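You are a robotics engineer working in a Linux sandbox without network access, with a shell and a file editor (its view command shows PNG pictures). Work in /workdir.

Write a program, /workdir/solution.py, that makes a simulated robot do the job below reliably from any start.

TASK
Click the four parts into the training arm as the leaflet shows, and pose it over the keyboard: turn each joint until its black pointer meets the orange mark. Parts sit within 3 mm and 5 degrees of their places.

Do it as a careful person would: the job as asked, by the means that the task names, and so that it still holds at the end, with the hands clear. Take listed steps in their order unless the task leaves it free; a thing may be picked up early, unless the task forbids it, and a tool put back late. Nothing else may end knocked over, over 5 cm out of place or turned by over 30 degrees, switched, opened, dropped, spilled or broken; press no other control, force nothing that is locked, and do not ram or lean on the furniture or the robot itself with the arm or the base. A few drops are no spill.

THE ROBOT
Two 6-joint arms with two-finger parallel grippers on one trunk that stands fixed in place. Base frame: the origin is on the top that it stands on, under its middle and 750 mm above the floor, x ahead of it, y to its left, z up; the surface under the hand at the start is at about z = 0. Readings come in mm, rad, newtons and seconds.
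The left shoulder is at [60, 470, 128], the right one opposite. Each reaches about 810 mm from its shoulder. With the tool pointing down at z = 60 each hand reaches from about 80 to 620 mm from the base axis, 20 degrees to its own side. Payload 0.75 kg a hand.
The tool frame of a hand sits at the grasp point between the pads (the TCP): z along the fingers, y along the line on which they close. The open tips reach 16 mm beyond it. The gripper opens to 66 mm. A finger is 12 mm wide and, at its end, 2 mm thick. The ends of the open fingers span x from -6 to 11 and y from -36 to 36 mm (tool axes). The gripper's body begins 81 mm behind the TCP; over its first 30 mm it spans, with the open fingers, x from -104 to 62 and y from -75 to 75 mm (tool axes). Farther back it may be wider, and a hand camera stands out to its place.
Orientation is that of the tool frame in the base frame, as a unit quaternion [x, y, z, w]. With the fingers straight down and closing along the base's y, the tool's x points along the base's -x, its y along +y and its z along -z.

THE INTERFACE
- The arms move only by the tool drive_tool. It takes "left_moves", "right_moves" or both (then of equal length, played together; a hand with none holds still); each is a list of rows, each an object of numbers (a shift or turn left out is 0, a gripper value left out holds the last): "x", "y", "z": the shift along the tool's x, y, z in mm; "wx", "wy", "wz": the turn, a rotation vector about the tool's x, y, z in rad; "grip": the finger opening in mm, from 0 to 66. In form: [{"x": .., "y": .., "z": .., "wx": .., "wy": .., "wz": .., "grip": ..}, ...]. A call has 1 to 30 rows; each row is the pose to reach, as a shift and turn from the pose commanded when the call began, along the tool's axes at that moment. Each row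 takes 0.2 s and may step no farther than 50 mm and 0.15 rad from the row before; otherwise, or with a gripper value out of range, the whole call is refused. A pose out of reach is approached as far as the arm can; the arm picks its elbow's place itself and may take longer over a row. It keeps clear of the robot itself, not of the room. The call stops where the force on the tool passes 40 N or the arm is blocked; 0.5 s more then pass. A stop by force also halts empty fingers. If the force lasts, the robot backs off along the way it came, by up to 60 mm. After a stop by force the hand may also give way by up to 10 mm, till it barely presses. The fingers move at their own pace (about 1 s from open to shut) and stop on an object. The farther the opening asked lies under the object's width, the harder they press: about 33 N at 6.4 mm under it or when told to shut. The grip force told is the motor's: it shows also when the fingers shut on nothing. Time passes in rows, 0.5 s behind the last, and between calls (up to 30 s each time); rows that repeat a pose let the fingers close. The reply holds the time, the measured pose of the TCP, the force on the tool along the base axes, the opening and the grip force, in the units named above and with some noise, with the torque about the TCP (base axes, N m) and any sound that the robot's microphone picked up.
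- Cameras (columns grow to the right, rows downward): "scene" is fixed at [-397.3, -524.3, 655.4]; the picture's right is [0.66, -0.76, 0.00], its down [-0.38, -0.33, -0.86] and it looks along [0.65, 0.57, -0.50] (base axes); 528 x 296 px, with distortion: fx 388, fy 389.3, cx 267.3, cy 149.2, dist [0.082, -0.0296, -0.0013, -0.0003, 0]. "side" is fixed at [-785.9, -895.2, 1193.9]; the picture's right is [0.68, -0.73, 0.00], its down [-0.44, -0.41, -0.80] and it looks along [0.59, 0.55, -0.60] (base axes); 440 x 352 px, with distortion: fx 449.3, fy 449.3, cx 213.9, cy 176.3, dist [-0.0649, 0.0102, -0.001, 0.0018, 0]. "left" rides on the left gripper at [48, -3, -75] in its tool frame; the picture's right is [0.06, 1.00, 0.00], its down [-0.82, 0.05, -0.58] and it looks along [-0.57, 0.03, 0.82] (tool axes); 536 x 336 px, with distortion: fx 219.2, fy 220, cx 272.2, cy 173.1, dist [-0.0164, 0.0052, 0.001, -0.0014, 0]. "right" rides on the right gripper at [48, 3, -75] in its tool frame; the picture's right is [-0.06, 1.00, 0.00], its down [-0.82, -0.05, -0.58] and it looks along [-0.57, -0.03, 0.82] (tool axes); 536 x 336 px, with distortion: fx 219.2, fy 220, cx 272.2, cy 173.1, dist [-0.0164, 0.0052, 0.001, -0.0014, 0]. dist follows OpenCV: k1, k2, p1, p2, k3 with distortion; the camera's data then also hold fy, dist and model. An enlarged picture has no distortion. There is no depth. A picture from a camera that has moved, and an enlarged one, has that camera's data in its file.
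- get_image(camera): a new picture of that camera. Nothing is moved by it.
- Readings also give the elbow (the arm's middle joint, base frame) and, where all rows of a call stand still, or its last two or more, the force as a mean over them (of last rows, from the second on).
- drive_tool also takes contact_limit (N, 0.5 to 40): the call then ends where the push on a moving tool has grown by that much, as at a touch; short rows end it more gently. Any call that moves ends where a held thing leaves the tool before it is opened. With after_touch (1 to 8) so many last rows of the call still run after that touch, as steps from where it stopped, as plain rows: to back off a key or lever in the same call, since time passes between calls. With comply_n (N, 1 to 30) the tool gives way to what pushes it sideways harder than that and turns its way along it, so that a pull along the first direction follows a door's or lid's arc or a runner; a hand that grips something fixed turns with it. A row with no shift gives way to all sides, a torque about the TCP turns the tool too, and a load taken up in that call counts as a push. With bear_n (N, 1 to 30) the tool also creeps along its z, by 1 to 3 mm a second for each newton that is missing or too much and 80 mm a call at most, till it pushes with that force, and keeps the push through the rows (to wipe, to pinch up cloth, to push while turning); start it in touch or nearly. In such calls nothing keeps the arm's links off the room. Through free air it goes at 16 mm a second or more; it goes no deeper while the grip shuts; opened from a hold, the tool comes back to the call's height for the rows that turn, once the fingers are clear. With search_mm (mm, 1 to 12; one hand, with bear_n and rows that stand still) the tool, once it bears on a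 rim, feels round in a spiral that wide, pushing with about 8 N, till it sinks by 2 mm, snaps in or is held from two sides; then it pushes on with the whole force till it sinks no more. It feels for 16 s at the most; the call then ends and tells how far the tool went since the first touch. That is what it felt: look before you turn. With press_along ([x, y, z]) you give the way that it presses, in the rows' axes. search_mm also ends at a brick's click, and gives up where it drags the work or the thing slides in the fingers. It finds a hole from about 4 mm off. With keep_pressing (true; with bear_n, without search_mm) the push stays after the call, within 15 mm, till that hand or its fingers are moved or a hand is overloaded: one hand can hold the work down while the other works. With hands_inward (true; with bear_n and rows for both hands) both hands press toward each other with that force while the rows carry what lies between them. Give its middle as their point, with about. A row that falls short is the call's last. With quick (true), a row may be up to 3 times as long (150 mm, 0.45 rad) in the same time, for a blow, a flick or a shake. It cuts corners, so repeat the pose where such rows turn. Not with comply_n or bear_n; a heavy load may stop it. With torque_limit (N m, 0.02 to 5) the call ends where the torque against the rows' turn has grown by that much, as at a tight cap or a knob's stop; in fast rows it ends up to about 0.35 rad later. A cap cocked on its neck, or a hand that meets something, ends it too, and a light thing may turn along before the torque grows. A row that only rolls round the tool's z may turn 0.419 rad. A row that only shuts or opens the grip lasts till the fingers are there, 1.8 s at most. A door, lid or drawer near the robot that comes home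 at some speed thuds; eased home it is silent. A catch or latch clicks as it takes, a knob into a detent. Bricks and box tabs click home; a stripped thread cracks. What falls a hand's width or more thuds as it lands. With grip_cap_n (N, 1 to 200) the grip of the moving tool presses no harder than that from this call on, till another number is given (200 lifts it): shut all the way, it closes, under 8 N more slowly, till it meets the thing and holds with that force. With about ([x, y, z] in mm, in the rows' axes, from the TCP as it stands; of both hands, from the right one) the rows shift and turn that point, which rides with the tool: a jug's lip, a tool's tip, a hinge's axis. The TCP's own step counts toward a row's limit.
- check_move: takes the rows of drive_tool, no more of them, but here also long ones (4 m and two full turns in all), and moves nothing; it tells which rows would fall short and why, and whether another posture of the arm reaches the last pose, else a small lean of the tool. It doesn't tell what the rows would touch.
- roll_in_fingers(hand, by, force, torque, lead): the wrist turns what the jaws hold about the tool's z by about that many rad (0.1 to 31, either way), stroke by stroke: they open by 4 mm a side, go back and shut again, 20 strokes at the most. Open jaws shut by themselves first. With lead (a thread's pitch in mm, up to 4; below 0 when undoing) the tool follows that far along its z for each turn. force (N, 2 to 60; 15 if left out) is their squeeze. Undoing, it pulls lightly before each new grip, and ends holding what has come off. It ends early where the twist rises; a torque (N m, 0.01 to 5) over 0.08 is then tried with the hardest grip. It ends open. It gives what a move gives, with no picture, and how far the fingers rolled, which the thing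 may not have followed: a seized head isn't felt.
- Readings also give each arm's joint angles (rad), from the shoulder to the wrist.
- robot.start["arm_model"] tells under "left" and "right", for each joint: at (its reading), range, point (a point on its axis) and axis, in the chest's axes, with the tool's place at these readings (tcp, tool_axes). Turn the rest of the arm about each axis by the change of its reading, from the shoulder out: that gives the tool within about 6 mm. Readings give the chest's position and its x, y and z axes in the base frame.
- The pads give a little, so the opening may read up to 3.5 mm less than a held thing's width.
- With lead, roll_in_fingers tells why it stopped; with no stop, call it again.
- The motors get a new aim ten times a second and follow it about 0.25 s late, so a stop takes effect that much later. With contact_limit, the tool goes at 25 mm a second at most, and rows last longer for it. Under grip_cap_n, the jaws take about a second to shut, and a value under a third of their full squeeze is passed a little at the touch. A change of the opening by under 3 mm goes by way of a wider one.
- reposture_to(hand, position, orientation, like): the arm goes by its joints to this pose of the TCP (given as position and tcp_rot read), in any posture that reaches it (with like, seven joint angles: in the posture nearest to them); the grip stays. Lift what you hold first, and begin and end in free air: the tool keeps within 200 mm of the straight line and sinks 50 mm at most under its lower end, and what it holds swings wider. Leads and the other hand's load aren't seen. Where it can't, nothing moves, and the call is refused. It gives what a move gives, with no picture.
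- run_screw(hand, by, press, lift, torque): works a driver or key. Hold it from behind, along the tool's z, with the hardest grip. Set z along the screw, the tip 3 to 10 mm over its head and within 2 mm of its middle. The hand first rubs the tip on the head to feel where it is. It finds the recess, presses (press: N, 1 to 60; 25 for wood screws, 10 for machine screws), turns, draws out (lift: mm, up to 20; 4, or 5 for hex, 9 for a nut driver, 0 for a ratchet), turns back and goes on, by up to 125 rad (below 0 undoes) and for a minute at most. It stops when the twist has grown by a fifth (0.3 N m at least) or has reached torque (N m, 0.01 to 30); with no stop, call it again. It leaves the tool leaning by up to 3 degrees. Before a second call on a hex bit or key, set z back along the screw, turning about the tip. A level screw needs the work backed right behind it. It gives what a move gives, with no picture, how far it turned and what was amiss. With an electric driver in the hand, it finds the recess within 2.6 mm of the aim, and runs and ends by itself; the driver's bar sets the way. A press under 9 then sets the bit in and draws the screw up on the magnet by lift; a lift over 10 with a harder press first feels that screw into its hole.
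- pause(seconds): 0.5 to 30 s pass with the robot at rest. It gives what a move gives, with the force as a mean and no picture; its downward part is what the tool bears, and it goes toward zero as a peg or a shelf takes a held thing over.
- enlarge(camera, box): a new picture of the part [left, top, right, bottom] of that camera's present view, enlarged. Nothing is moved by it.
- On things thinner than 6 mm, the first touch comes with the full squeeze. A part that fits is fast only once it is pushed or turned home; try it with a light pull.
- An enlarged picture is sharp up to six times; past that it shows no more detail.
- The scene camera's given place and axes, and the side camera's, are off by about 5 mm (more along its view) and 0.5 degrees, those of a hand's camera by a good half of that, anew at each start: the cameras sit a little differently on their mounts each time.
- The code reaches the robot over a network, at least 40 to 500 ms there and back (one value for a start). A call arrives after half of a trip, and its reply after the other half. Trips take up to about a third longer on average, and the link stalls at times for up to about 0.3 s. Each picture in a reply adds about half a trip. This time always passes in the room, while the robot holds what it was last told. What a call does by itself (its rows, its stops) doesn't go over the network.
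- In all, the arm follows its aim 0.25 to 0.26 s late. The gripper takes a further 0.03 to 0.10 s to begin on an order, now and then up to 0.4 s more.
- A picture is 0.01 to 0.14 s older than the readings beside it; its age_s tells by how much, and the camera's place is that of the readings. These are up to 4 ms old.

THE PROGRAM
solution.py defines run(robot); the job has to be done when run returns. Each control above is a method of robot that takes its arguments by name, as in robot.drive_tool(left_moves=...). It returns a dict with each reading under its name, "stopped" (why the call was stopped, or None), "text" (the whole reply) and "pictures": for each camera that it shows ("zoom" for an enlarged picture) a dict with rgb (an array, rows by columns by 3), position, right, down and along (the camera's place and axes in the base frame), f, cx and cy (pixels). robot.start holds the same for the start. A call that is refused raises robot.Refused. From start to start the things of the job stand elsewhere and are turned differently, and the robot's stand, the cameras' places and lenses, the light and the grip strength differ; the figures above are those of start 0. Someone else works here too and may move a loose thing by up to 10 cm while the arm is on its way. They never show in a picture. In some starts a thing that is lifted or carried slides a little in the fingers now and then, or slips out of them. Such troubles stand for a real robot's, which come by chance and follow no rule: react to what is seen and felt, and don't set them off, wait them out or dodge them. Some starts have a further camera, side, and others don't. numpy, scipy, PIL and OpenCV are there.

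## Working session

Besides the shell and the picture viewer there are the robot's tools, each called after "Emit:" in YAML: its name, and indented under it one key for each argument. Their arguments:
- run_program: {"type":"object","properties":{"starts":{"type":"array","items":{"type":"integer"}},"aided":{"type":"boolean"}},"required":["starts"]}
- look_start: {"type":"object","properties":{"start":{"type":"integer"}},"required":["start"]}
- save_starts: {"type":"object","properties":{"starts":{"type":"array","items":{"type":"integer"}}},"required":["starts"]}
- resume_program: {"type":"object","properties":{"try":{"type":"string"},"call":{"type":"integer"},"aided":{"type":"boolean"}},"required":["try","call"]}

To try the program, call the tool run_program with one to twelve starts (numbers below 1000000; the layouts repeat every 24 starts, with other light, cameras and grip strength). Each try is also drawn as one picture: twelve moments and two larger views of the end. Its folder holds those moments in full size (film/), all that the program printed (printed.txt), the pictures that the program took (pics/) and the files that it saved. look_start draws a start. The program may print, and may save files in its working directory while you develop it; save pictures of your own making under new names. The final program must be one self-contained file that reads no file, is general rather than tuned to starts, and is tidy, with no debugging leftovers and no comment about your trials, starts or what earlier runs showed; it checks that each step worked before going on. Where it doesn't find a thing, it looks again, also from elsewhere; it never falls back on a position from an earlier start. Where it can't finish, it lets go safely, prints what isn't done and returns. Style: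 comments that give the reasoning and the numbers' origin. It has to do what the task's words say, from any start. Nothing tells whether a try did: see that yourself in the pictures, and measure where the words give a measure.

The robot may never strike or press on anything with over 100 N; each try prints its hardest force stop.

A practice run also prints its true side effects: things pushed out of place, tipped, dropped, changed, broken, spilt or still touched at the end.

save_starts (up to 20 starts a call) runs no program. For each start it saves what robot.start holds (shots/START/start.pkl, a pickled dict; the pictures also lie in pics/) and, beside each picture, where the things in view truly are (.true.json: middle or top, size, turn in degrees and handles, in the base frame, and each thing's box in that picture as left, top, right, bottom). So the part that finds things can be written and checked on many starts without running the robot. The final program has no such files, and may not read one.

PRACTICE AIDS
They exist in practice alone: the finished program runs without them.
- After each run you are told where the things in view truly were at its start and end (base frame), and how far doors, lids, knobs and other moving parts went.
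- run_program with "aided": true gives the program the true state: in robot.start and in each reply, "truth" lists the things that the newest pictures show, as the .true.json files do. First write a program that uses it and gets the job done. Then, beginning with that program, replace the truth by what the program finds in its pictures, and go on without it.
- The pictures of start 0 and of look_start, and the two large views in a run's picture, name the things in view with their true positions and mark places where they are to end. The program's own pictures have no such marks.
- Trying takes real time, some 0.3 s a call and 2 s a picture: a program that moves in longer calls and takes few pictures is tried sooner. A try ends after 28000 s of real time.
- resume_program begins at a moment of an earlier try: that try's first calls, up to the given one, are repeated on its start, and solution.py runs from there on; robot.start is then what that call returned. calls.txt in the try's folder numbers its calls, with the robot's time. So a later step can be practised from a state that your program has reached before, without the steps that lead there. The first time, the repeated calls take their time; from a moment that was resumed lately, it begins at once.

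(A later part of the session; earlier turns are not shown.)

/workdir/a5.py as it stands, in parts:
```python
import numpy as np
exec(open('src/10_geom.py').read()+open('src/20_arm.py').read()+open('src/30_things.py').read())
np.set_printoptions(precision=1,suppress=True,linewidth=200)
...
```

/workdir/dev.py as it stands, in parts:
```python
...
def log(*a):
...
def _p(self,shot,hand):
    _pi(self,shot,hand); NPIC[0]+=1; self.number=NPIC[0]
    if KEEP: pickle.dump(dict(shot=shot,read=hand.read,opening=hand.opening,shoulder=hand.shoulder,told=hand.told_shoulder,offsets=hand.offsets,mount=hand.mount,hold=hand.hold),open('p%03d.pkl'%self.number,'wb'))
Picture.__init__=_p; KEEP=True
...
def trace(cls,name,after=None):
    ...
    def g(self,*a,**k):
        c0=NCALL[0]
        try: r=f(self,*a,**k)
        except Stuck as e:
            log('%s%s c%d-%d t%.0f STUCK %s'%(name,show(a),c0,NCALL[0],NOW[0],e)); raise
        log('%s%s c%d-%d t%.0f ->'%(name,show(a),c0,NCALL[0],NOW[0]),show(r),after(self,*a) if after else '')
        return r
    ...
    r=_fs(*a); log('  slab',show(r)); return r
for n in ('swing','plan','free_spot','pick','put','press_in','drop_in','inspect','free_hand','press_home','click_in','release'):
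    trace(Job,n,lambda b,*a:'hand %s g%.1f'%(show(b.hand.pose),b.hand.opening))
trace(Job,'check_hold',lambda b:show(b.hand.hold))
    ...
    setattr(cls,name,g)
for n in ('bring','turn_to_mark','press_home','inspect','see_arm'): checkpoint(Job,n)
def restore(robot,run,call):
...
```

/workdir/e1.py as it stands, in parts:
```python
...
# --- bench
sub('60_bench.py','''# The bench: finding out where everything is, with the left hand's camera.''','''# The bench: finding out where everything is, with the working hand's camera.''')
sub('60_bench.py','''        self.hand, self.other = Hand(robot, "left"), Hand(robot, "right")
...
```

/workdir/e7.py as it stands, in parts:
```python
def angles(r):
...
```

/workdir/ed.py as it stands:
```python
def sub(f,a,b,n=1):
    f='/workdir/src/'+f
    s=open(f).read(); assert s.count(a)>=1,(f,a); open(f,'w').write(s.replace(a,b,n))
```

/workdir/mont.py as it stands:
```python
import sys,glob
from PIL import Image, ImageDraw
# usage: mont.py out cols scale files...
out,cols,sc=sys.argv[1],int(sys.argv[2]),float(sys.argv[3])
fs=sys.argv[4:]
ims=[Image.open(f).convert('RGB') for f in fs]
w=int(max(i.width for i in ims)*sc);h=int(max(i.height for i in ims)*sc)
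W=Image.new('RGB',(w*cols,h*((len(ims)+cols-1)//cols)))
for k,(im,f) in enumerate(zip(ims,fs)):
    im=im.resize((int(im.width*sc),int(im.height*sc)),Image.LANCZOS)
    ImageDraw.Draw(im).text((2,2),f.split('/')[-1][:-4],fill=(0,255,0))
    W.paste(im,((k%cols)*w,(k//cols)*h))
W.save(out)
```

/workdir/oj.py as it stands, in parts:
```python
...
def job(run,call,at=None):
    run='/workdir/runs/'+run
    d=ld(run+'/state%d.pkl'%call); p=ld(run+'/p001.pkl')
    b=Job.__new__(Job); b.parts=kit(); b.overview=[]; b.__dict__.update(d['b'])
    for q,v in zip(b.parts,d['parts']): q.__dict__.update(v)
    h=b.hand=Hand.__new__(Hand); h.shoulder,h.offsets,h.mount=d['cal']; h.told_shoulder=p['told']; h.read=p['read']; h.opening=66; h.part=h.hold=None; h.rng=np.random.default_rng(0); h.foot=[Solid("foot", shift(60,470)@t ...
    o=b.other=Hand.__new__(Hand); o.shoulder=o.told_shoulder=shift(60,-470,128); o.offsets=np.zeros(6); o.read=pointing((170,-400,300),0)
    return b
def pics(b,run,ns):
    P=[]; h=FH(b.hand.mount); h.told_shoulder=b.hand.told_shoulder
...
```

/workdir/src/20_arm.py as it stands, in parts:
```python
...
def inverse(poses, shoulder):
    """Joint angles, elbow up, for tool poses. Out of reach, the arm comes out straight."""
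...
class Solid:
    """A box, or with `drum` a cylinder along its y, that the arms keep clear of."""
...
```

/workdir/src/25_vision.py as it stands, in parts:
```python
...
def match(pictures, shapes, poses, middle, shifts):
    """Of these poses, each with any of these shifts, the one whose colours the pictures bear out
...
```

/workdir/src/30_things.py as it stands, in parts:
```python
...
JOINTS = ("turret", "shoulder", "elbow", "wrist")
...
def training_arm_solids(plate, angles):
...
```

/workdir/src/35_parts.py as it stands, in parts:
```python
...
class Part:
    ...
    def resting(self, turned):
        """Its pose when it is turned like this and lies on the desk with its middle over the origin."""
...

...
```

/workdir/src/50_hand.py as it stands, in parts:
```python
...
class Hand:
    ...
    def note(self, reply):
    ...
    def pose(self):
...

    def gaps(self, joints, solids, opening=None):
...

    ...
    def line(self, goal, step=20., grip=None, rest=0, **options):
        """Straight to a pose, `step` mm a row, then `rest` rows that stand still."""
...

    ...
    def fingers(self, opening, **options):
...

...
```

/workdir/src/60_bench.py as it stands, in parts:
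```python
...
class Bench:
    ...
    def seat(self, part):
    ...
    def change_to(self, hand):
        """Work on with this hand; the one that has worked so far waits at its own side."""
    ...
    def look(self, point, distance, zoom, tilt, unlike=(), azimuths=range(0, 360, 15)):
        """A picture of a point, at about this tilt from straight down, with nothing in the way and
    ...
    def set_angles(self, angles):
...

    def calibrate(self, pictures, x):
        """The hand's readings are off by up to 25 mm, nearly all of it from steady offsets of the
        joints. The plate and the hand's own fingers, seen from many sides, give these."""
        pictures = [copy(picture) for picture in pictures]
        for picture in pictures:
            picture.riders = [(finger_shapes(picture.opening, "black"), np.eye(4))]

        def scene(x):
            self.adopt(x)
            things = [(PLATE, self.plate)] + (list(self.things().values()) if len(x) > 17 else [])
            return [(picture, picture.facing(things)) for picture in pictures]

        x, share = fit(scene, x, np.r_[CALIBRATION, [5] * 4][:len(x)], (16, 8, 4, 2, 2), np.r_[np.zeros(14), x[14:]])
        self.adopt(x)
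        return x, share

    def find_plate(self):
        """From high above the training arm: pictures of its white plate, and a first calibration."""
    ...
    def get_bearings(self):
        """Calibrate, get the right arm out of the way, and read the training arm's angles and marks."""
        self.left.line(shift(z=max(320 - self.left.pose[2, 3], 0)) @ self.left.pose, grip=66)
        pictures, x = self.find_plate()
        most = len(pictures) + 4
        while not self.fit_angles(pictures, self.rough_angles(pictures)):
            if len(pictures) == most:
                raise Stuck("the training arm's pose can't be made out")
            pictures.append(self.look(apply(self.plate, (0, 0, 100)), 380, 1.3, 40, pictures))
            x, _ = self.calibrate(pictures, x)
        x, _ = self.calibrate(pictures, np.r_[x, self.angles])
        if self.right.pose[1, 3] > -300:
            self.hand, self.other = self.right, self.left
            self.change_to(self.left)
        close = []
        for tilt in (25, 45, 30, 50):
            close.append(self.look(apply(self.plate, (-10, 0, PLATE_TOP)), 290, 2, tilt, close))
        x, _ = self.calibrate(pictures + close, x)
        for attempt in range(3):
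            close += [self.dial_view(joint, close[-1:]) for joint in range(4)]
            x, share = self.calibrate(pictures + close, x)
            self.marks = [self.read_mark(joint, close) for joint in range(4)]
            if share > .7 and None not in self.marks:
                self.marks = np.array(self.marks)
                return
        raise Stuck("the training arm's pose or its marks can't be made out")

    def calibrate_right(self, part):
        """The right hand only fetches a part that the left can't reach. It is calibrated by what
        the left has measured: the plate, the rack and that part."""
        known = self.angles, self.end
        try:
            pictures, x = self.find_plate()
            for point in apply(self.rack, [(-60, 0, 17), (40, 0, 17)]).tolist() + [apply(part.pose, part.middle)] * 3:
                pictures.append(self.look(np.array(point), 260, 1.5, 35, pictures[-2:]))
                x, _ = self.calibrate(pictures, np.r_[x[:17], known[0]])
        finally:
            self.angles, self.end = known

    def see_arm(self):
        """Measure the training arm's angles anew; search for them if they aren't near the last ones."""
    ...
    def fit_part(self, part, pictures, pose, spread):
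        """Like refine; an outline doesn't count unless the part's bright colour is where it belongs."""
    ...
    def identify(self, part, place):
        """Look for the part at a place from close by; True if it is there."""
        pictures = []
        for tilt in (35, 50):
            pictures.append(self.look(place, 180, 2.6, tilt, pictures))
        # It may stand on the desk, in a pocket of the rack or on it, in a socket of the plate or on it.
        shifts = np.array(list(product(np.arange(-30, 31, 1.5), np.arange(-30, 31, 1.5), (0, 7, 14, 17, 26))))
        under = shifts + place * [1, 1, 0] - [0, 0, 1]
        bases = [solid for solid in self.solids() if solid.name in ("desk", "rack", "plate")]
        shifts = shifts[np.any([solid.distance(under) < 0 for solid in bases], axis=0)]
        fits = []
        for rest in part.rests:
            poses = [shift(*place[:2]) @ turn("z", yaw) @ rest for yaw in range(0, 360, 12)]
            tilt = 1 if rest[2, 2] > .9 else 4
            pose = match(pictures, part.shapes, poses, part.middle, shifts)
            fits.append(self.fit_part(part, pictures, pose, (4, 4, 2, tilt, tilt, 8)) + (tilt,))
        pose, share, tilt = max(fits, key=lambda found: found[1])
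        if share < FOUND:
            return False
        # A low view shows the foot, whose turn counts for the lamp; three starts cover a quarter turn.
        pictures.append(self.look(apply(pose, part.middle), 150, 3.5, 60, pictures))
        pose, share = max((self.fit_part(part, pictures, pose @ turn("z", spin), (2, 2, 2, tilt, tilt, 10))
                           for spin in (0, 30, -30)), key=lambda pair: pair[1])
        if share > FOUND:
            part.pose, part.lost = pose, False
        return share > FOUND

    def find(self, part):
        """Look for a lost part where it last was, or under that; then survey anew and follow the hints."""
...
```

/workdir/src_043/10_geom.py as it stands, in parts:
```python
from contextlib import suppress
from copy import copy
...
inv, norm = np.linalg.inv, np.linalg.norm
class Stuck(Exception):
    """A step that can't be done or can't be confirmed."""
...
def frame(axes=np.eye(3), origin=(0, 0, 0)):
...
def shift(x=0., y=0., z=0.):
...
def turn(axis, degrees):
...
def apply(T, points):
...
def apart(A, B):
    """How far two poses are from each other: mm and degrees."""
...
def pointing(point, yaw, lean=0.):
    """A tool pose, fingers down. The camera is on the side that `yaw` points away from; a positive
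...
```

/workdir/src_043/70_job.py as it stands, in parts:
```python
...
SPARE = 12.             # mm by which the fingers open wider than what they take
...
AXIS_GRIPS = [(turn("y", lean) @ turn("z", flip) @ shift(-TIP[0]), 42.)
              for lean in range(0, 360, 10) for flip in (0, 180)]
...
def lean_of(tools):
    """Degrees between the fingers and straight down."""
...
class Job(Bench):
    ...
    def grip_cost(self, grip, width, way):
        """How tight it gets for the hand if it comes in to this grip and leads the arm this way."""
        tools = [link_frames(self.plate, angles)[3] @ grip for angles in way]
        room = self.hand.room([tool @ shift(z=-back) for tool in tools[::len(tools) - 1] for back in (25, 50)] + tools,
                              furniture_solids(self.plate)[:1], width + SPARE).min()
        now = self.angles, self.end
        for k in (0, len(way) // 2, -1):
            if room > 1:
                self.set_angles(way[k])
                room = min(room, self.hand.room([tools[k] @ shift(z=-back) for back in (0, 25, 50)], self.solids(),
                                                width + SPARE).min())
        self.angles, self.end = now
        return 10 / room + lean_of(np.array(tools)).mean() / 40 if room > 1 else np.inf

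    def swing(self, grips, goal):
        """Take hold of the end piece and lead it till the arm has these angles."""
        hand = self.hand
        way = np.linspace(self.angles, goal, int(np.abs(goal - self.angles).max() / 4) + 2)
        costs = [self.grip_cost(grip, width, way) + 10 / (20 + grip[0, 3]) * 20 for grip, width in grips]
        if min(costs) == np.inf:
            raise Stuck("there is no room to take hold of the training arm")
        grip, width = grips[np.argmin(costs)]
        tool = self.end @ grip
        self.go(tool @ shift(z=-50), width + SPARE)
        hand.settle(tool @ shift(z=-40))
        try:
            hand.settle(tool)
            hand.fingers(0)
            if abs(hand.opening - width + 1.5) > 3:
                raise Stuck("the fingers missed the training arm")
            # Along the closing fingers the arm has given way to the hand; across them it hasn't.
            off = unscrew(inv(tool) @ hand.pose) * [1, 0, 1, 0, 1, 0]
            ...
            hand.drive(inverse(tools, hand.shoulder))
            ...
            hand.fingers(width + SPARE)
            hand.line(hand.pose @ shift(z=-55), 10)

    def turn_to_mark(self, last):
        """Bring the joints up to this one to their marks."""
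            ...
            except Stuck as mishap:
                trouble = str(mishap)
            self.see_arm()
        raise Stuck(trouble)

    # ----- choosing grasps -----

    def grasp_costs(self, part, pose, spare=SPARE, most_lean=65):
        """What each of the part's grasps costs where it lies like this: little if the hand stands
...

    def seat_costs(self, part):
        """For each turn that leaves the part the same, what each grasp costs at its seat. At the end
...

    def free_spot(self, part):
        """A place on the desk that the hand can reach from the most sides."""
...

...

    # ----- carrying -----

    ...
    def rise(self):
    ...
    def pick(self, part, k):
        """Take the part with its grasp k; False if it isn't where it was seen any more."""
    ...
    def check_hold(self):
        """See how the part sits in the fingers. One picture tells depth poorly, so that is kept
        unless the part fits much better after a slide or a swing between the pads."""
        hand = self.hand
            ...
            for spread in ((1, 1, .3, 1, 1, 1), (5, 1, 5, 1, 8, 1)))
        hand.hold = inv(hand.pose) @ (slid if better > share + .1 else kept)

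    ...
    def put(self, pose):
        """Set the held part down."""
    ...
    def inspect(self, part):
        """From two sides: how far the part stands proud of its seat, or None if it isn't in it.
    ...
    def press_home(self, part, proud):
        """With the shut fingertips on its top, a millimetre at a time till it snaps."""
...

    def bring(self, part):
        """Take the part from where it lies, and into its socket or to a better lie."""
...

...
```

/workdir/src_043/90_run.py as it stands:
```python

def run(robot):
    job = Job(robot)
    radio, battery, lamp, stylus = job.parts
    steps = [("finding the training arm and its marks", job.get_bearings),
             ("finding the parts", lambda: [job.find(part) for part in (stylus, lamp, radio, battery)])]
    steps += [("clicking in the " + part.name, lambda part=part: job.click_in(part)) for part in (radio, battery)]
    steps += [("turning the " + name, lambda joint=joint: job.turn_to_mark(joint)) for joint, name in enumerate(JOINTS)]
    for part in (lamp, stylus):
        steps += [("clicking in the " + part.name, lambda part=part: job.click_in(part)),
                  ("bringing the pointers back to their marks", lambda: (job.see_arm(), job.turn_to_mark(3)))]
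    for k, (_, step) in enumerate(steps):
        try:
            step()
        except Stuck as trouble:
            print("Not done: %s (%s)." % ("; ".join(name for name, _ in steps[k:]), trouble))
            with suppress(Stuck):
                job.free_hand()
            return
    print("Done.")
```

```bash
cd /workdir && cat > e2.py <<'E'
from ed import sub
s=open('src/70_job.py').read()
def cut(a,b,new):
    global s
    i=s.index(a); j=s.index(b,i) if b else len(s)
    s=s[:i]+new+s[j:]
cut('    def grasp_costs(','    def seat_costs','''    def grasp_costs(self, part, pose, spare=SPARE, most_lean=65, hand=None):
        """What each of the part's grasps costs where it lies like this: little if the hand stands
        upright with room round it. The hand comes straight down, so the fingers close level."""
        tools, solids = pose @ part.grasps, [solid for solid in self.solids(part.name) if solid.name != "arm"]
        able = (lean_of(tools) < most_lean) & (np.abs(tools[:, 2, 1]) < .15)
        room = np.where(able, 100., 0)
        for z, width in product((0, 15, 35, 60, 90), set(part.widths)):
            these = (room > 1.5) & (part.widths == width)
            if these.any():
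                room[these] = np.minimum(room[these], (hand or self.hand).room(shift(z=z) @ tools[these], solids, width + spare))
        return np.where(room > 1.5, 6 / np.maximum(room, 1) + (lean_of(tools) / 35) ** 2, np.inf)

    def effort(self, part, angles):
        """The cost of the easiest grasp where the part lies, if the training arm had these angles."""
        with self.supposing(angles):
            return self.grasp_costs(part, part.pose).min()

    def covered(self, part):
        """Whether posing the training arm will make the part much harder to take than it is now."""
        return self.effort(part, self.marks) > self.effort(part, self.angles) + 1

''')
cut('    def free_spot(','    # ----- carrying','''    def stages(self, part):
        """Poses to set the part down in, at the place on the desk that this hand and the left one
        can reach from the most sides, now and once the training arm is posed."""
        solids = [solid for solid in self.solids(part.name) + training_arm_solids(self.plate, self.marks)
                  if solid.name not in ("desk", "arm")]

        def openness(spot):
            tools = [pointing(spot + [0, 0, 32], yaw, lean) for yaw in range(0, 360, 45) for lean in (-45, 0, 45)]
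            return min(np.clip(hand.room(tools, solids, 40), 0, 50).sum() for hand in {self.hand, self.left})

        spots = [apply(self.plate, (x, y, 0)) for x in range(-100, 221, 30) for y in range(-300, 200, 30)]
        spot = max((spot for spot in spots if norm(spot[:2] - self.left.shoulder[:2, 3]) > 230), key=openness)  # nearer, the arm is cramped
        rests = [rest for rest in part.rests[:2] if apply(rest, part.points)[:, 2].min() < 1]
        if part.pose[2, 2] < .2:       # as it lies now; a round part may have rolled to any turn
            rests.append(part.resting(frame(part.pose[:3, :3])))
        return [shift(*spot) @ turn("z", yaw) @ rest for rest in rests for yaw in range(0, 360, 30)]

    def plan(self, part, aside):
        """The grasp to take now, and the pose in which to set the part down for a new grasp; None
        for that if it can go straight to its seat and isn't only to be set `aside`."""
        here = self.grasp_costs(part, part.pose) + part.doubts
        direct = onward = np.inf * (here + 1) if aside else self.seat_costs(part).min(axis=0)
        if (here + direct).min() < 9:
            return np.argmin(here + direct), None
        stages = self.stages(part)
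        costs = np.array([self.grasp_costs(part, stage) for stage in stages])
        if aside:       # upright if it can be, and so that the left hand can take it again
            via = costs + [[self.grasp_costs(part, stage, hand=self.left).min() + 4 * (stage[2, 2] < .9)] for stage in stages]
            onward = via.min(axis=0)
        else:
            for _ in range(3):      # each round allows one more setting down, at a cost of 4
                via = costs + 4 + (costs + onward).min(axis=1, keepdims=True)
                onward = np.minimum(direct, via.min(axis=0))
        k = np.argmin(here + onward)
        if here[k] + onward[k] == np.inf:
            part.lost = True        # a new look may show it a little differently
            raise Stuck("there is no room to take the %s" % part.name)
        return k, None if onward[k] == direct[k] else stages[np.argmin(via[:, k])]

''')
cut('    def bring(',None,'''    def bring(self, part, aside=False):
        """Take the part from where it lies, and into its socket or to a better lie."""
        k, stage = self.plan(part, aside)
        spin = part.turns[np.argmin(self.seat_costs(part)[:, k])]
        part.seated = part.clicked = False
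        try:
            if not self.pick(part, k):
                part.lost = True
            elif stage is not None:
                self.put(stage)
                part.lost = True
            else:
                (self.drop_in if part.on_end else self.press_in)(part, spin)
        except Stuck:
            alike = Rotation.from_matrix(part.grasps[:, :3, :3] @ part.grasps[k, :3, :3].T).magnitude() < np.radians(22)
            part.doubts[alike] += 1
            raise

    def get_at(self, part):
        """The left hand has no room at the part. If the posed training arm is in the way, it is
        swung aside for a while; otherwise the right hand fetches the part."""
        for turret in (45, 60, 90):
            goal = np.r_[turret, self.angles[1:]]
            if part.on_end and self.effort(part, goal) < 4:
                return self.swing(AXIS_GRIPS, goal)
        self.change_to(self.right)
        if self.right.spare:
            self.calibrate_right(part)
        if self.identify(part, apply(part.pose, part.middle)):
            self.bring(part, aside=True)
        part.lost = True

    def free_hand(self):
        """After a mishap: put back what is still held, and get the hand up into free air."""
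        hand = self.hand
        hand.note(hand.robot.pause(seconds=.5))
        if hand.part:
            hand.part.lost = True
            if hand.opening > hand.width - 4:
                self.rise()
                return self.put(hand.part.pose)
            hand.part.pose, hand.part = hand.pose @ hand.hold, None
        if hand.gaps(hand.joints, self.solids(clutter=True))[0] < 8:
            self.rise()

    def persist(self, step, part):
        """Repeat a step till it finds its work done. Whatever happens to the part on the way, the
        next round goes on from where it then is."""
        trouble = "the %s doesn't get to its place" % part.name
        for _ in range(14):
            try:
                self.change_to(self.left)
                if step(part):
                    return
            except Stuck as mishap:
                trouble = str(mishap)
                with suppress(Stuck):
                    self.free_hand()
                if self.hand.part:
                    break
        raise Stuck(trouble)

    def uncover(self, part):
        """A part that would lie under the posed training arm is set aside first."""
        if part.lost:
            self.find(part)
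        if not self.covered(part):
            return True
        self.bring(part, aside=True)

    def click_in(self, part):
        """One step toward the part's seat; True once it has snapped in and is seen to sit there."""
        if apart(self.seat(part), part.pose)[0] < part.depth + 25:
            proud = self.inspect(part)
            if proud is not None and part.clicked and proud < 2:
                return True
            if proud is not None and part.on_end:
                return self.press_home(part, proud)
        if part.lost:
            self.find(part)
        if self.effort(part, self.angles) == np.inf:
            self.get_at(part)
        elif not part.on_end:
            self.bring(part)
        elif self.uncover(part):
            self.turn_to_mark(3)
            self.bring(part)
''')
open('src/70_job.py','w').write(s)

sub('70_job.py','''        now = self.angles, self.end
        for k in (0, len(way) // 2, -1):
            if room > 1:
                self.set_angles(way[k])
                room = min(room, self.hand.room([tools[k] @ shift(z=-back) for back in (0, 25, 50)], self.solids(),
                                                width + SPARE).min())
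        self.angles, self.end = now
''','''        for k in (0, len(way) // 2, -1):
            if room > 1:
                with self.supposing(way[k]):
                    room = min(room, self.hand.room([tools[k] @ shift(z=-back) for back in (0, 25, 50)], self.solids(),
                                                    width + SPARE).min())
''')
sub('70_job.py','''        """Take hold of the end piece and lead it till the arm has these angles."""''','''        """Take hold of the end piece, lead it till the arm has these angles, and see how it stands."""''')
sub('70_job.py','''            hand.line(hand.pose @ shift(z=-55), 10)
''','''            hand.line(hand.pose @ shift(z=-55), 10)
            self.see_arm()
''')
sub('70_job.py','''                trouble = str(mishap)
            self.see_arm()
''','''                trouble = str(mishap)
                self.free_hand()
                self.see_arm()
''')
sub('70_job.py','''        """See how the part sits in the fingers. One picture tells depth poorly, so that is kept
        unless the part fits much better after a slide or a swing between the pads."""''','''        """See how the part sits in the fingers. One picture tells depth only to about 3 mm, so that
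        is kept unless the part fits better after a slide or a swing between the pads, or as well
        after a longer slide."""''')
sub('70_job.py','''        hand.hold = inv(hand.pose) @ (slid if better > share + .1 else kept)''','''        way = norm(apply(slid, hand.part.middle) - apply(kept, hand.part.middle))
        hand.hold = inv(hand.pose) @ (slid if better > share + (.1 if way < 3.5 else -.05) else kept)''')
sub('60_bench.py','''    def calibrate(self, pictures, x):''','''    @contextmanager
    def supposing(self, angles):
        """For a while, take the training arm to have these angles."""
        known = self.angles, self.end
        self.set_angles(angles)
        try:
            yield
        finally:
            self.angles, self.end = known

    def calibrate(self, pictures, x):''')
sub('60_bench.py','''        known = self.angles, self.end
        try:
            pictures, x = self.find_plate()
            for point in apply(self.rack, [(-60, 0, 17), (40, 0, 17)]).tolist() + [apply(part.pose, part.middle)] * 3:
                pictures.append(self.look(np.array(point), 260, 1.5, 35, pictures[-2:]))
                x, _ = self.calibrate(pictures, np.r_[x[:17], known[0]])
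        finally:
            self.angles, self.end = known
''','''        pictures, x = self.find_plate()
        for point in list(apply(self.rack, [(-60, 0, 17), (40, 0, 17)])) + [apply(part.pose, part.middle)] * 3:
            pictures.append(self.look(point, 260, 1.5, 35, pictures[-2:]))
            with self.supposing(self.angles):
                x, _ = self.calibrate(pictures, np.r_[x[:17], self.angles])
''')
sub('10_geom.py','from contextlib import suppress','from contextlib import contextmanager, suppress')
open('src/90_run.py','w').write('''

def run(robot):
    job = Job(robot)
    radio, battery, lamp, stylus = job.parts
    steps = [("finding the training arm and its marks", job.get_bearings)]
    steps += [("finding the " + part.name, job.find, part) for part in (stylus, lamp, radio, battery)]
    steps += [("clicking in the " + part.name, job.persist, job.click_in, part) for part in (radio, battery)]
    steps += [("getting the lamp out from under the training arm's place", job.persist, job.uncover, lamp)]
    steps += [("turning the " + name, job.turn_to_mark, joint) for joint, name in enumerate(JOINTS)]
    for part in (lamp, stylus):
        steps += [("clicking in the " + part.name, job.persist, job.click_in, part),
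                  ("checking the pointers after that", lambda: (job.see_arm(), job.turn_to_mark(3)))]
    for k, (_, step, *arguments) in enumerate(steps):
        try:
            step(*arguments)
        except Stuck as trouble:
            print("Not done: %s (%s)." % ("; ".join(step[0] for step in steps[k:]), trouble))
            with suppress(Stuck):
                job.free_hand()
            return
    print("Done.")
''')
E
python3 e2.py && python3 - <<'E'
s=open('/workdir/dev.py').read()
s=s.replace("'plan','free_spot','pick'","'plan','get_at','covered','change_to','calibrate_right','pick'").replace("'press_home','click_in','release'","'press_home','persist','release'")
s=s.replace("trace(Job,n,lambda","trace(Job,n,lambda").replace("h=b.hand\n    return dict(cal=(h.shoulder,h.offsets,h.mount),","h=b.left\n    return dict(cal=(h.shoulder,h.offsets,h.mount),gains=h.gains,")
s=s.replace("b.__dict__.update(d['b'])","b.__dict__.update(d['b']); b.hand.spare=0.; b.hand.gains=d.get('gains',np.ones(3))")
s=s.replace("for n in ('bring',","for n in ('get_at','bring',")
s=s.replace("hold=hand.hold),","hold=hand.hold,gains=hand.gains,name=hand.name),")
s=s.replace("        log('%s%s c%d-%d t%.0f ->'","        if name=='change_to' and c0==NCALL[0]: return r\n        log('%s%s c%d-%d t%.0f ->'")
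open('/workdir/dev.py','w').write(s)
s=open('/workdir/oj.py').read()
s=s.replace("o.read=pointing((170,-400,300),0)\n    return b","o.read=pointing((170,-400,300),0)\n    b.left,b.right=h,o; h.spare=o.spare=0.; h.gains=o.gains=np.ones(3); o.part=o.hold=None; o.opening=66; o.mount=h.mount; o.rng=h.rng; o.foot=[Solid('foot', shift(60,-470)@turn('x',90), (-r, 0, -r), (r, top, r), drum=True) for r, top in ((122, 97), (68, 198))]\n    return b")
open('/workdir/oj.py','w').write(s)
E
ls runs/043_start21/state* runs/043_start11/state* runs/043_start10/state*
cat > t4.py <<'E'
from oj import *
import time
for run,call,i in (('043_start21',242,2),('043_start21',272,2),('043_start11',229,2),('043_start11',144,2),('043_start10',152,1)):
    b=job(run,call); p=b.parts[i]
    if p.lost:
        L=open('runs/%s/log.txt'%run).read(); print('lost')
        if call==272: p.pose=shift(305.3,398.7,9)@frame(p.pose[:3,:3])@turn('z',15)
        if call==152: p.pose=shift(12,-110,0)@turn('z',110)
        p.lost=False
    t=time.time(); print(run,call,'effort',b.effort(p,b.angles),[b.effort(p,np.r_[a,b.angles[1:]]) for a in (45,60,90)],'covered',b.covered(p))
    for hand,aside in ((b.left,False),(b.left,True),(b.right,True)):
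        b.hand=hand
        try: k,st=b.plan(p,aside); print('  ',hand is b.left,aside,k,None if st is None else (st[:3,3],st[2,2]),lean_of(p.pose@p.grasps[k]),time.time()-t)
        except Stuck as e: print('  ',hand is b.left,aside,e); p.lost=False
E
python3 t4.py
```

```text
runs/043_start10/state110.pkl
runs/043_start10/state117.pkl
runs/043_start10/state122.pkl
runs/043_start10/state154.pkl
runs/043_start10/state156.pkl
runs/043_start10/state158.pkl
runs/043_start10/state160.pkl
runs/043_start10/state162.pkl
runs/043_start10/state164.pkl
runs/043_start10/state166.pkl
runs/043_start10/state168.pkl
runs/043_start10/state170.pkl
runs/043_start10/state172.pkl
runs/043_start10/state85.pkl
runs/043_start11/state111.pkl
runs/043_start11/state117.pkl
runs/043_start11/state138.pkl
runs/043_start11/state144.pkl
runs/043_start11/state159.pkl
runs/043_start11/state165.pkl
runs/043_start11/state181.pkl
runs/043_start11/state187.pkl
runs/043_start11/state203.pkl
runs/043_start11/state208.pkl
runs/043_start11/state223.pkl
runs/043_start11/state229.pkl
runs/043_start11/state231.pkl
runs/043_start11/state233.pkl
runs/043_start11/state235.pkl
runs/043_start11/state237.pkl
runs/043_start11/state239.pkl
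runs/043_start11/state241.pkl
runs/043_start11/state243.pkl
runs/043_start11/state245.pkl
runs/043_start11/state247.pkl
runs/043_start11/state249.pkl
runs/043_start11/state251.pkl
runs/043_start11/state87.pkl
runs/043_start21/state115.pkl
runs/043_start21/state120.pkl
runs/043_start21/state148.pkl
runs/043_start21/state153.pkl
runs/043_start21/state169.pkl
runs/043_start21/state175.pkl
runs/043_start21/state192.pkl
runs/043_start21/state198.pkl
runs/043_start21/state216.pkl
runs/043_start21/state221.pkl
runs/043_start21/state236.pkl
runs/043_start21/state242.pkl
runs/043_start21/state265.pkl
runs/043_start21/state274.pkl
runs/043_start21/state276.pkl
runs/043_start21/state278.pkl
runs/043_start21/state280.pkl
runs/043_start21/state282.pkl
runs/043_start21/state284.pkl
runs/043_start21/state286.pkl
runs/043_start21/state288.pkl
runs/043_start21/state290.pkl
runs/043_start21/state292.pkl
runs/043_start21/state85.pkl
043_start21 242 effort 1.0341042443799722 [np.float64(1.0341042443799722), np.float64(1.0341042443799722), np.float64(1.0341042443799722)] covered False
   True False 1550 (array([304.68, 399.7 ,   9.57]), np.float64(0.02203003771436956)) 6.475681041065498 12.270690441131592
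   True True 1550 (array([297.54, 405.69,   9.57]), np.float64(0.02203003771436956)) 6.475681041065498 34.18003726005554
   False True 1550 (array([132.36, -76.94,   9.57]), np.float64(0.02203003771436956)) 6.475681041065498 55.45320725440979Traceback (most recent call last):
  File "/workdir/t4.py", line 4, in <module>
    b=job(run,call); p=b.parts[i]
  File "/workdir/oj.py", line 5, in job
    d=ld(run+'/state%d.pkl'%call); p=ld(run+'/p001.pkl')
  File "/workdir/vl.py", line 6, in ld
    def ld(f): return pickle.load(open(f,'rb'))
                                  ~~~~^^^^^^^^
FileNotFoundError: [Errno 2] No such file or directory: '/workdir/runs/043_start21/state272.pkl'
```

```bash
cd /workdir && sed -i "s/('043_start21',242,2),('043_start21',272,2)/('043_start21',274,2)/; s/152,1)/154,1)/" t4.py && python3 t4.py
```

```text
043_start21 274 effort 1.0277073392971452 [np.float64(inf), np.float64(inf), np.float64(1.1194869829136374)] covered False
   True False there is no room to take the signal lamp
   True True 325 (array([305.98, 381.24,   9.51]), np.float64(0.027673774223013498)) 2.8720139734727086 37.30770659446716
   False True there is no room to take the signal lamp
043_start11 229 effort inf [np.float64(0.8692210006623676), np.float64(0.7057176994066584), np.float64(0.510184447117416)] covered False
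   True False there is no room to take the signal lamp
   True True there is no room to take the signal lamp
   False True there is no room to take the signal lamp
043_start11 144 effort 0.510184447117416 [np.float64(1.067902237410712), np.float64(0.7057176994066584), np.float64(0.510184447117416)] covered True
   True False 935 None 5.592970810512365 3.5612106323242188
   True True 935 (array([344.99, 392.39,   0.  ]), np.float64(1.0)) 5.592970810512365 26.660441160202026
   False True 194 (array([138.12, -59.05,   0.  ]), np.float64(1.0)) 55.001630242008794 46.043713331222534
043_start10 154 effort inf [np.float64(inf), np.float64(inf), np.float64(inf)] covered False
   True False there is no room to take the battery pack
   True True there is no room to take the battery pack
   False True 438 (array([ 133.64, -106.24,   13.8 ]), np.float64(6.123233995736766e-17)) 15.304546145812505 44.661513566970825
```

```bash
cd /workdir && cat > t5.py <<'E'
from oj import *
b=job('043_start21',274); p=b.parts[2]; print(p.lost,p.pose)
here=b.grasp_costs(p,p.pose); f=np.flatnonzero(np.isfinite(here)); T=p.pose@p.grasps[f]
print('here',[(int(k),int(lean_of(t)),int(lean_of(p.grasps[k])),round(here[k],1)) for k,t in zip(f,T)])
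st=b.stages(p); print(st[0][:3,3])
C=np.array([b.grasp_costs(p,s) for s in st]); d=b.seat_costs(p).min(axis=0)
print('direct',np.isfinite(d).sum(), (C+d).min(axis=1)); print((C+here).min(axis=1))
print([sorted(set(np.int32(lean_of(s@p.grasps[np.isfinite(c)])+.5))) [-1] for s,c in zip(st,C)])
b=job('043_start10',154); p=b.parts[1]; b.hand=b.right
here=b.grasp_costs(p,p.pose); st=b.stages(p); print(p.pose[:3,3],st[0][:3,3])
C=np.array([b.grasp_costs(p,s) for s in st]); print((C+here).min(axis=1)); print(np.array([b.grasp_costs(p,s,hand=b.left).min() for s in st]))
solids = [solid for solid in b.solids(p.name) + training_arm_solids(b.plate, b.marks) if solid.name not in ("desk", "arm")]
for hand in (b.left,b.right):
  print(np.array([[np.clip(hand.room([pointing(apply(b.plate,(x,y,32)), yaw, lean) for yaw in range(0, 360, 45) for lean in (-45, 0, 45)],solids,40),0,50).sum() for y in range(-330,200,30)] for x in range(-100,221,30)]).astype(int))
E
python3 t5.py
```

```text
False [[ -0.27   0.47  -0.84 305.28]
 [  0.37  -0.75  -0.55 398.69]
 [ -0.89  -0.46   0.03   8.98]
 [  0.     0.     0.     1.  ]]
here [(310, 36, 125, np.float64(4.6)), (312, 31, 120, np.float64(2.3)), (314, 26, 115, np.float64(2.0)), (315, 26, 115, np.float64(2.0)), (316, 21, 110, np.float64(1.7)), (317, 21, 110, np.float64(1.7)), (318, 16, 105, np.float64(1.4)), (319, 16, 105, np.float64(1.4)), (320, 11, 100, np.float64(1.3)), (321, 11, 100, np.float64(1.3)), (322, 7, 95, np.float64(1.1)), (323, 7, 95, np.float64(1.1)), (324, 2, 90, np.float64(1.0)), (325, 2, 90, np.float64(1.0)), (326, 4, 85, np.float64(1.1)), (327, 4, 85, np.float64(1.1)), (328, 8, 80, np.float64(1.2)), (329, 8, 80, np.float64(1.2)), (330, 13, 74, np.float64(1.3)), (331, 13, 74, np.float64(1.3)), (332, 18, 70, np.float64(1.5)), (333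, 18, 70, np.float64(1.5)), (334, 23, 65, np.float64(1.8)), (335, 23, 65, np.float64(1.8)), (336, 28, 60, np.float64(2.1)), (337, 28, 60, np.float64(2.1)), (338, 33, 54, np.float64(2.4)), (339, 33, 54, np.float64(2.4)), (340, 38, 50, np.float64(4.2)), (341, 38, 50, np.float64(2.8))]
[289.93 389.38   0.  ]
direct 20 [3.37 3.37 3.37 3.37 3.37 3.37 3.37 3.37 3.37 3.37 3.37 3.37  inf  inf  inf  inf  inf  inf  inf  inf  inf  inf  inf  inf  inf  inf  inf  inf  inf  inf  inf  inf  inf
  inf  inf  inf]
[ inf  inf  inf  inf  inf  inf  inf  inf  inf  inf  inf  inf  inf  inf  inf  inf  inf  inf  inf  inf  inf  inf  inf  inf 1.97 1.97 1.97 1.97 1.97 1.97 1.97 1.97 1.97
 1.97 1.97 1.97]
[np.int32(55), np.int32(55), np.int32(55), np.int32(55), np.int32(55), np.int32(55), np.int32(55), np.int32(55), np.int32(55), np.int32(55), np.int32(55), np.int32(55), np.int32(35), np.int32(45), np.int32(40), np.int32(35), np.int32(40), np.int32(25), np.int32(40), np.int32(40), np.int32(45), np.int32(30), np.int32(35), np.int32(25), np.int32(38), np.int32(43), np.int32(32), np.int32(32), np.int32(24), np.int32(43), np.int32(43), np.int32(43), np.int32(33), np.int32(33), np.int32(27), np.int32(38)]
[  -3.2  -116.05   21.67] [124.64 -90.65   0.  ]
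[ inf  inf  inf  inf  inf  inf  inf  inf  inf  inf  inf  inf 1.65 1.93 1.83 1.95 1.76 8.57  inf 1.48 2.05 1.99 2.27  inf 2.29 6.62  inf 1.52 1.59 3.56 2.18  inf 2.23
 1.61 1.6  2.98]
[0.43 0.3  0.3  0.3  0.41 0.43 0.43 0.3  0.3  0.3  0.41 0.43 0.63 0.63 0.63 0.63 0.63 0.63 0.63 0.63 0.63 0.63 0.63 0.63 0.59 0.66 0.66 0.59 0.59 0.59 0.59 0.66 0.7
 0.59 0.59 0.59]
[[ 53   1   0   0   1   0   0  26  40  54  43  44  43  28  19   3   0   0]
 [163  65  16   7   0   1   2  28   7   0   0   0   0   0   0   0   0   0]
 [  0 128  91  47   0   0   0  16   4   0   0   0   0   0   0   0   0   0]
 [  0  31  74  98   0   0   3  23   0   0   0   0   0   0   0   0   0   0]
 [  0   0  38 103   9   5   4  23   2   0   0   0   0   0   0   0   0   0]
 [  0   0   0   4   5   2   2  11   0   0   0   0   0   0   0  33  57  28]
 [  0   0   0   0   5   5   5   9   0   0   0   0   0   0  22  58  70  12]
 [  0   0   0   0   1   2   1   7  35  14   6   4   0   5  18  52  75  20]
 [  0   0   0   0   5   0   4   4  59  20   2   0   0  14  49  57 132 140]
 [  0   0   0   0   4  12  11  37  83  31   4   7   0  10  59  84 138 212]
 [  0   0   0   0   0  15  20  93 128  62   3  24   8   8  77  75  76 135]]
[[167  62  32   0   1   0   9  10  40   0   0   0   0   0   0   0   0   0]
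 [240  89  58  35   2   2   5  23  12   0   0   0   0   0   0   0   0   0]
 [131 153 122  71   0   0   0  10   9   0   0   0   0   0   0   0   0   0]
 [  0  31 126 128   4   0   0   1   0   0   0   0   0   0   0   0   0   0]
 [  0   0  54 114   9   2   2  10   0   0   0   0   0   0   0   0   0   0]
 [  0   0   0   4   5   2   2  11   0   0   0   0   0   0   0   0   0   0]
 [  0   0   0   0   5   5   5   9   0   0   0   0   0   0   0   0   0   0]
 [  0   0   0   0   1   0   1   2   0   0   3   2   0   0   0   0   0   0]
 [  0   0   0   0   5   0   4   0   0   0   2   6   0   0   0   0   0   0]
 [  0   0   0   0   8  12   0   0   0   0   0   0   0   0   0   0   0   0]
 [  0   0   0   0   0   0   0   0   0   1  18   0   0   0   0   0   0   0]]
```

```bash
cd /workdir && sed -n '/^pick(battery/,/^plan(battery/p' runs/043_start10/log.txt | cut -c1-200; cat > t5.py <<'E'
from oj import *
b=job('043_start21',274); p=b.parts[2]
st=b.stages(p)
S=[s for s in b.solids(p.name)]
for k in range(334,350):
    T=np.array([s@p.grasps[k] for s in st[:12]]); t=p.pose@p.grasps[k]
    q=inverse(t,b.hand.shoulder)
    print(k,'there',int(lean_of(T[0])),'cam up' if T[0][2,0]>0 else 'cam down',b.hand.room(T,S,31.5).round(1),'here',int(lean_of(t)),b.hand.room([t],S,31.5).round(1), min((b.hand.gaps(q,[s],31.5)[0],s.name) for s in S))
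E
python3 t5.py
```

```text
pick(battery, 56) c117-122 t312 -> False hand [ 65.8 -68.   87.5] y21.6 t140.9 g61.9
  f038 identify 0.05 [-0.73, -0.57, -0.27, -0.17, -0.08, -11.98] [37, 38]
  f039 identify 0.33 [-5.17, -2.44, 0.9, -3.61, 8.94, 2.69] [37, 38]
  f040 identify 0.12 [0.58, -0.89, 2.47, 1.0, -1.34, 11.35] [37, 38]
  f041 identify 0.08 [3.69, 2.07, -0.93, -2.77, -0.95, -4.8] [37, 38]
identify(battery, [ 62.6 -70.2  17.8]) c122-126 t319 -> False [ 62.9 -70.1  -0.2] y111.9 t1.0 | pack [16.0, -110.0, 18.0][110.0, 0]
  slab ([195.  45.   0.] y3.0 t0.0, 0.45)
  f042 survey 0.96 [-2.26, -2.36, -0.02, 0.01, -0.05, 1.0] [41, 42, 43, 44]
survey() c126-142 t363 -> None [192.9  42.5  -0. ] y4.0 t0.1
likely_places(battery) c142-142 t363 -> ([  30. -105.   35.], [417. 222.  35.], [246. 240.  20.], [246. 195.  20.]) 
  f043 identify 0.51 [3.08, -0.37, 1.38, 0.05, -0.35, 2.37] [45, 46]
  f044 identify 0.58 [4.29, 3.3, 5.25, -1.49, 3.07, 2.96] [45, 46]
  f045 identify 0.10 [3.1, 3.38, 0.94, 3.19, 0.19, -2.42] [45, 46]
  f046 identify 0.20 [-1.35, 6.28, 3.11, 3.95, -6.13, 0.92] [45, 46]
  f047 identify 0.58 [1.84, 0.97, 1.75, 0.64, -0.43, -0.39] [45, 46, 47]
  f048 identify 0.34 [2.46, 0.28, 1.92, -15.17, -2.16, -14.85] [45, 46, 47]
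  f049 identify 0.51 [1.2, 0.73, 1.22, 23.51, 10.02, 2.99] [45, 46, 47]
identify(battery, [  30. -105.   35.]) c142-152 t395 -> True [  -3.2 -116.    21.7] y110.6 t92.8 | pack [16.0, -110.0, 18.0][110.0, 0]
free_spot(battery) c152-152 t395 -> [335.7 358.9   0. ] hand [ 69.2 -95.5 109.1] y13.8 t144.2 g66.0
plan(battery) c152-152 t395 STUCK there is no room to take the battery pack
334 there 65 cam down [-100.   -42.4  -36.3  -35.4 -100.  -100.   -10.3  -30.   -34.  -100.  -100.  -100. ] here 23 [4.6] (np.float64(4.552997025104551), 'desk')
335 there 65 cam up [ -37.1  -43.9  -37.1  -37.1  -37.1  -37.1  -37.1  -37.1  -37.1  -37.1 -100.  -100. ] here 23 [4.6] (np.float64(4.552997025104274), 'desk')
336 there 60 cam down [  -9.6  -36.   -33.2  -40.9 -100.  -100.    -7.2  -20.1  -28.3  -20.1 -100.  -100. ] here 28 [4.3] (np.float64(4.282356751058002), 'desk')
337 there 60 cam up [ -22.4  -43.6  -36.6  -41.7  -35.8  -43.6  -22.4  -43.6  -34.   -22.4 -100.  -100. ] here 28 [4.3] (np.float64(4.282356751058073), 'desk')
338 there 54 cam down [  -7.3  -19.8  -35.8  -34.2 -100.  -100.    -4.8  -13.2  -17.4  -15.9 -100.  -100. ] here 33 [4.] (np.float64(4.0284294515043), 'desk')
339 there 54 cam up [ -12.1  -33.7  -33.   -31.4  -32.8  -41.7   -8.9  -58.3  -33.   -18.4 -100.  -100. ] here 33 [4.] (np.float64(4.0284294515042784), 'desk')
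340 there 50 cam down [  -4.6   -8.2  -41.2  -42.4 -100.  -100.    -2.1   -7.7   -8.5  -11.1 -100.  -100. ] here 38 [2.] (np.float64(2.01770650450959), 'arm')
341 there 50 cam up [  -7.3  -30.2  -43.7  -42.2  -26.9  -27.1   -8.8  -57.5  -33.   -13.9 -100.  -100. ] here 38 [3.8] (np.float64(3.79314766651874), 'desk')
342 there 45 cam down [  -1.4    5.5  -40.1  -30.2 -100.  -100.     1.    -1.6   -6.2   -5.8 -100.  -100. ] here 43 [-1.] (np.float64(-0.9906815649516432), 'arm')
343 there 45 cam up [  -3.3  -19.5  -39.4  -33.4  -12.2  -12.6   -2.7  -55.1  -33.    -8.9 -100.  -100. ] here 43 [0.6] (np.float64(0.6272917616859388), 'arm')
344 there 40 cam down [   2.3   10.5  -36.5  -18.5 -100.  -100.     5.1    5.8   -3.1    0.3 -100.     3.4] here 48 [-12.7] (np.float64(-12.706072693043982), 'plate')
345 there 40 cam up [   0.2  -12.8  -39.   -21.2    1.7    1.5    2.7  -51.6  -33.    -3.  -100.  -100. ] here 48 [-2.1] (np.float64(-2.1181458411142557), 'arm')
346 there 34 cam down [   7.1   10.8  -21.2   -6.9 -100.  -100.    10.4   10.8    0.9    6.4 -100.    10.8] here 53 [-18.5] (np.float64(-18.517876577956997), 'plate')
347 there 34 cam up [   4.3  -12.8  -25.6  -10.7    2.2   10.8    7.5  -40.7  -33.     2.8 -100.   -44.8] here 53 [-4.3] (np.float64(-4.339672348172627), 'arm')
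348 there 29 cam down [  11.    11.    -4.1    8.8 -100.  -100.    11.    11.     5.6   11.  -100.    11. ] here 58 [-23.8] (np.float64(-23.81093548516128), 'desk')
349 there 29 cam up [   9.8   -8.6   -8.8    4.5   -3.8   11.    11.   -27.5  -27.5    7.9 -100.   -34.5] here 58 [-6.1] (np.float64(-6.076201055079338), 'arm')
```

```bash
cd /workdir && python3 mont.py v/a.png 1 1 runs/043_start10/f043* runs/043_start10/f044* runs/043_start10/f047*
```

```text
(no output)
```

View /workdir/v/a.png

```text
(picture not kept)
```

```bash
cd /workdir && cat > e3.py <<'E'
from ed import sub
sub('60_bench.py','''            pose = match(pictures, part.shapes, poses, part.middle, shifts)
            fits.append(self.fit_part(part, pictures, pose, (4, 4, 2, tilt, tilt, 8)) + (tilt,))
        pose, share, tilt = max(fits, key=lambda found: found[1])
''','''            resting = match(pictures, part.shapes, poses, part.middle, shifts)
            pose, share = self.fit_part(part, pictures, resting, (4, 4, 2, tilt, tilt, 8))
            # Seen from one side, a box fits in two lies; the wrong one has to float or sink for that.
            afloat = abs(apply(pose, part.middle)[2] - apply(resting, part.middle)[2])
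            fits.append((share - .04 * max(afloat - 1.5, 0), pose, share, tilt))
        _, pose, share, tilt = max(fits, key=lambda found: found[0])
''')
s=open('src/70_job.py').read()
i=s.index('    def stages('); j=s.index('    def plan(')
s=s[:i]+'''    def stages(self, part):
        """Poses to set the part down in, at the four places on the desk that this hand and the left
        one can reach from the most sides, now and once the training arm is posed."""
        solids = [solid for solid in self.solids(part.name) + training_arm_solids(self.plate, self.marks)
                  if solid.name not in ("desk", "arm")]

        def openness(spot):
            tools = [pointing(spot + [0, 0, 32], yaw, lean) for yaw in range(0, 360, 45) for lean in (-45, 0, 45)]
            return min(np.clip(hand.room(tools, solids, 40), 0, 30).sum() for hand in {self.hand, self.left})

        spots = []
        grid = apply(self.plate, list(product(range(-100, 221, 30), range(-300, 200, 30), [0])))
        for spot in sorted(grid, key=openness, reverse=True):
            if len(spots) < 4 and all(norm(spot - other) > 55 for other in spots):
                spots.append(spot)
        rests = [rest for rest in part.rests[:2] if apply(rest, part.points)[:, 2].min() < 1]
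        if part.pose[2, 2] < .2:       # as it lies now; a round part may have rolled to any turn
            rests.append(part.resting(frame(part.pose[:3, :3])))
        return [shift(*spot) @ turn("z", yaw) @ rest for spot in spots for rest in rests for yaw in range(0, 360, 30)]

'''+s[j:]
open('src/70_job.py','w').write(s)
E
python3 e3.py && cat > t6.py <<'E'
from oj import *
import cProfile,pstats,time
b=job('043_start21',274); p=b.parts[2]
pr=cProfile.Profile(); pr.enable(); t=time.time()
try: k,st=b.plan(p,False); print(k,lean_of(p.pose@p.grasps[k]),st[:3,3],st[2,2],lean_of(st@p.grasps[k]))
except Stuck as e: print(e)
pr.disable(); print(time.time()-t); pstats.Stats(pr).sort_stats('tottime').print_stats(6)
print([s[:3,3] for s in b.stages(p)[::36]])
E
python3 t6.py | cut -c1-150
```

```text
338 33.488542874832994 [259.93 359.38   0.  ] 1.0 54.99999999999999
30.0317325592041
         1089541 function calls (1086912 primitive calls) in 30.031 seconds

   Ordered by: internal time
   List reduced from 200 to 6 due to restriction <6>

   ncalls  tottime  percall  cumtime  percall filename:lineno(function)
   103948   15.086    0.000   15.086    0.000 {method 'reduce' of 'numpy.ufunc' objects}
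    31881    9.126    0.000   25.533    0.001 <string>:146(distance)
      932    0.849    0.001   27.874    0.030 <string>:154(clearance)
     1232    0.619    0.001    0.871    0.001 <string>:88(forward)
     1232    0.493    0.000    0.959    0.001 <string>:102(inverse)


[array([319.93, 389.39,   0.  ]), array([259.93, 359.38,   0.  ]), array([379.93, 389.39,   0.  ]), array([139.97, -60.63,   0.  ])]
```

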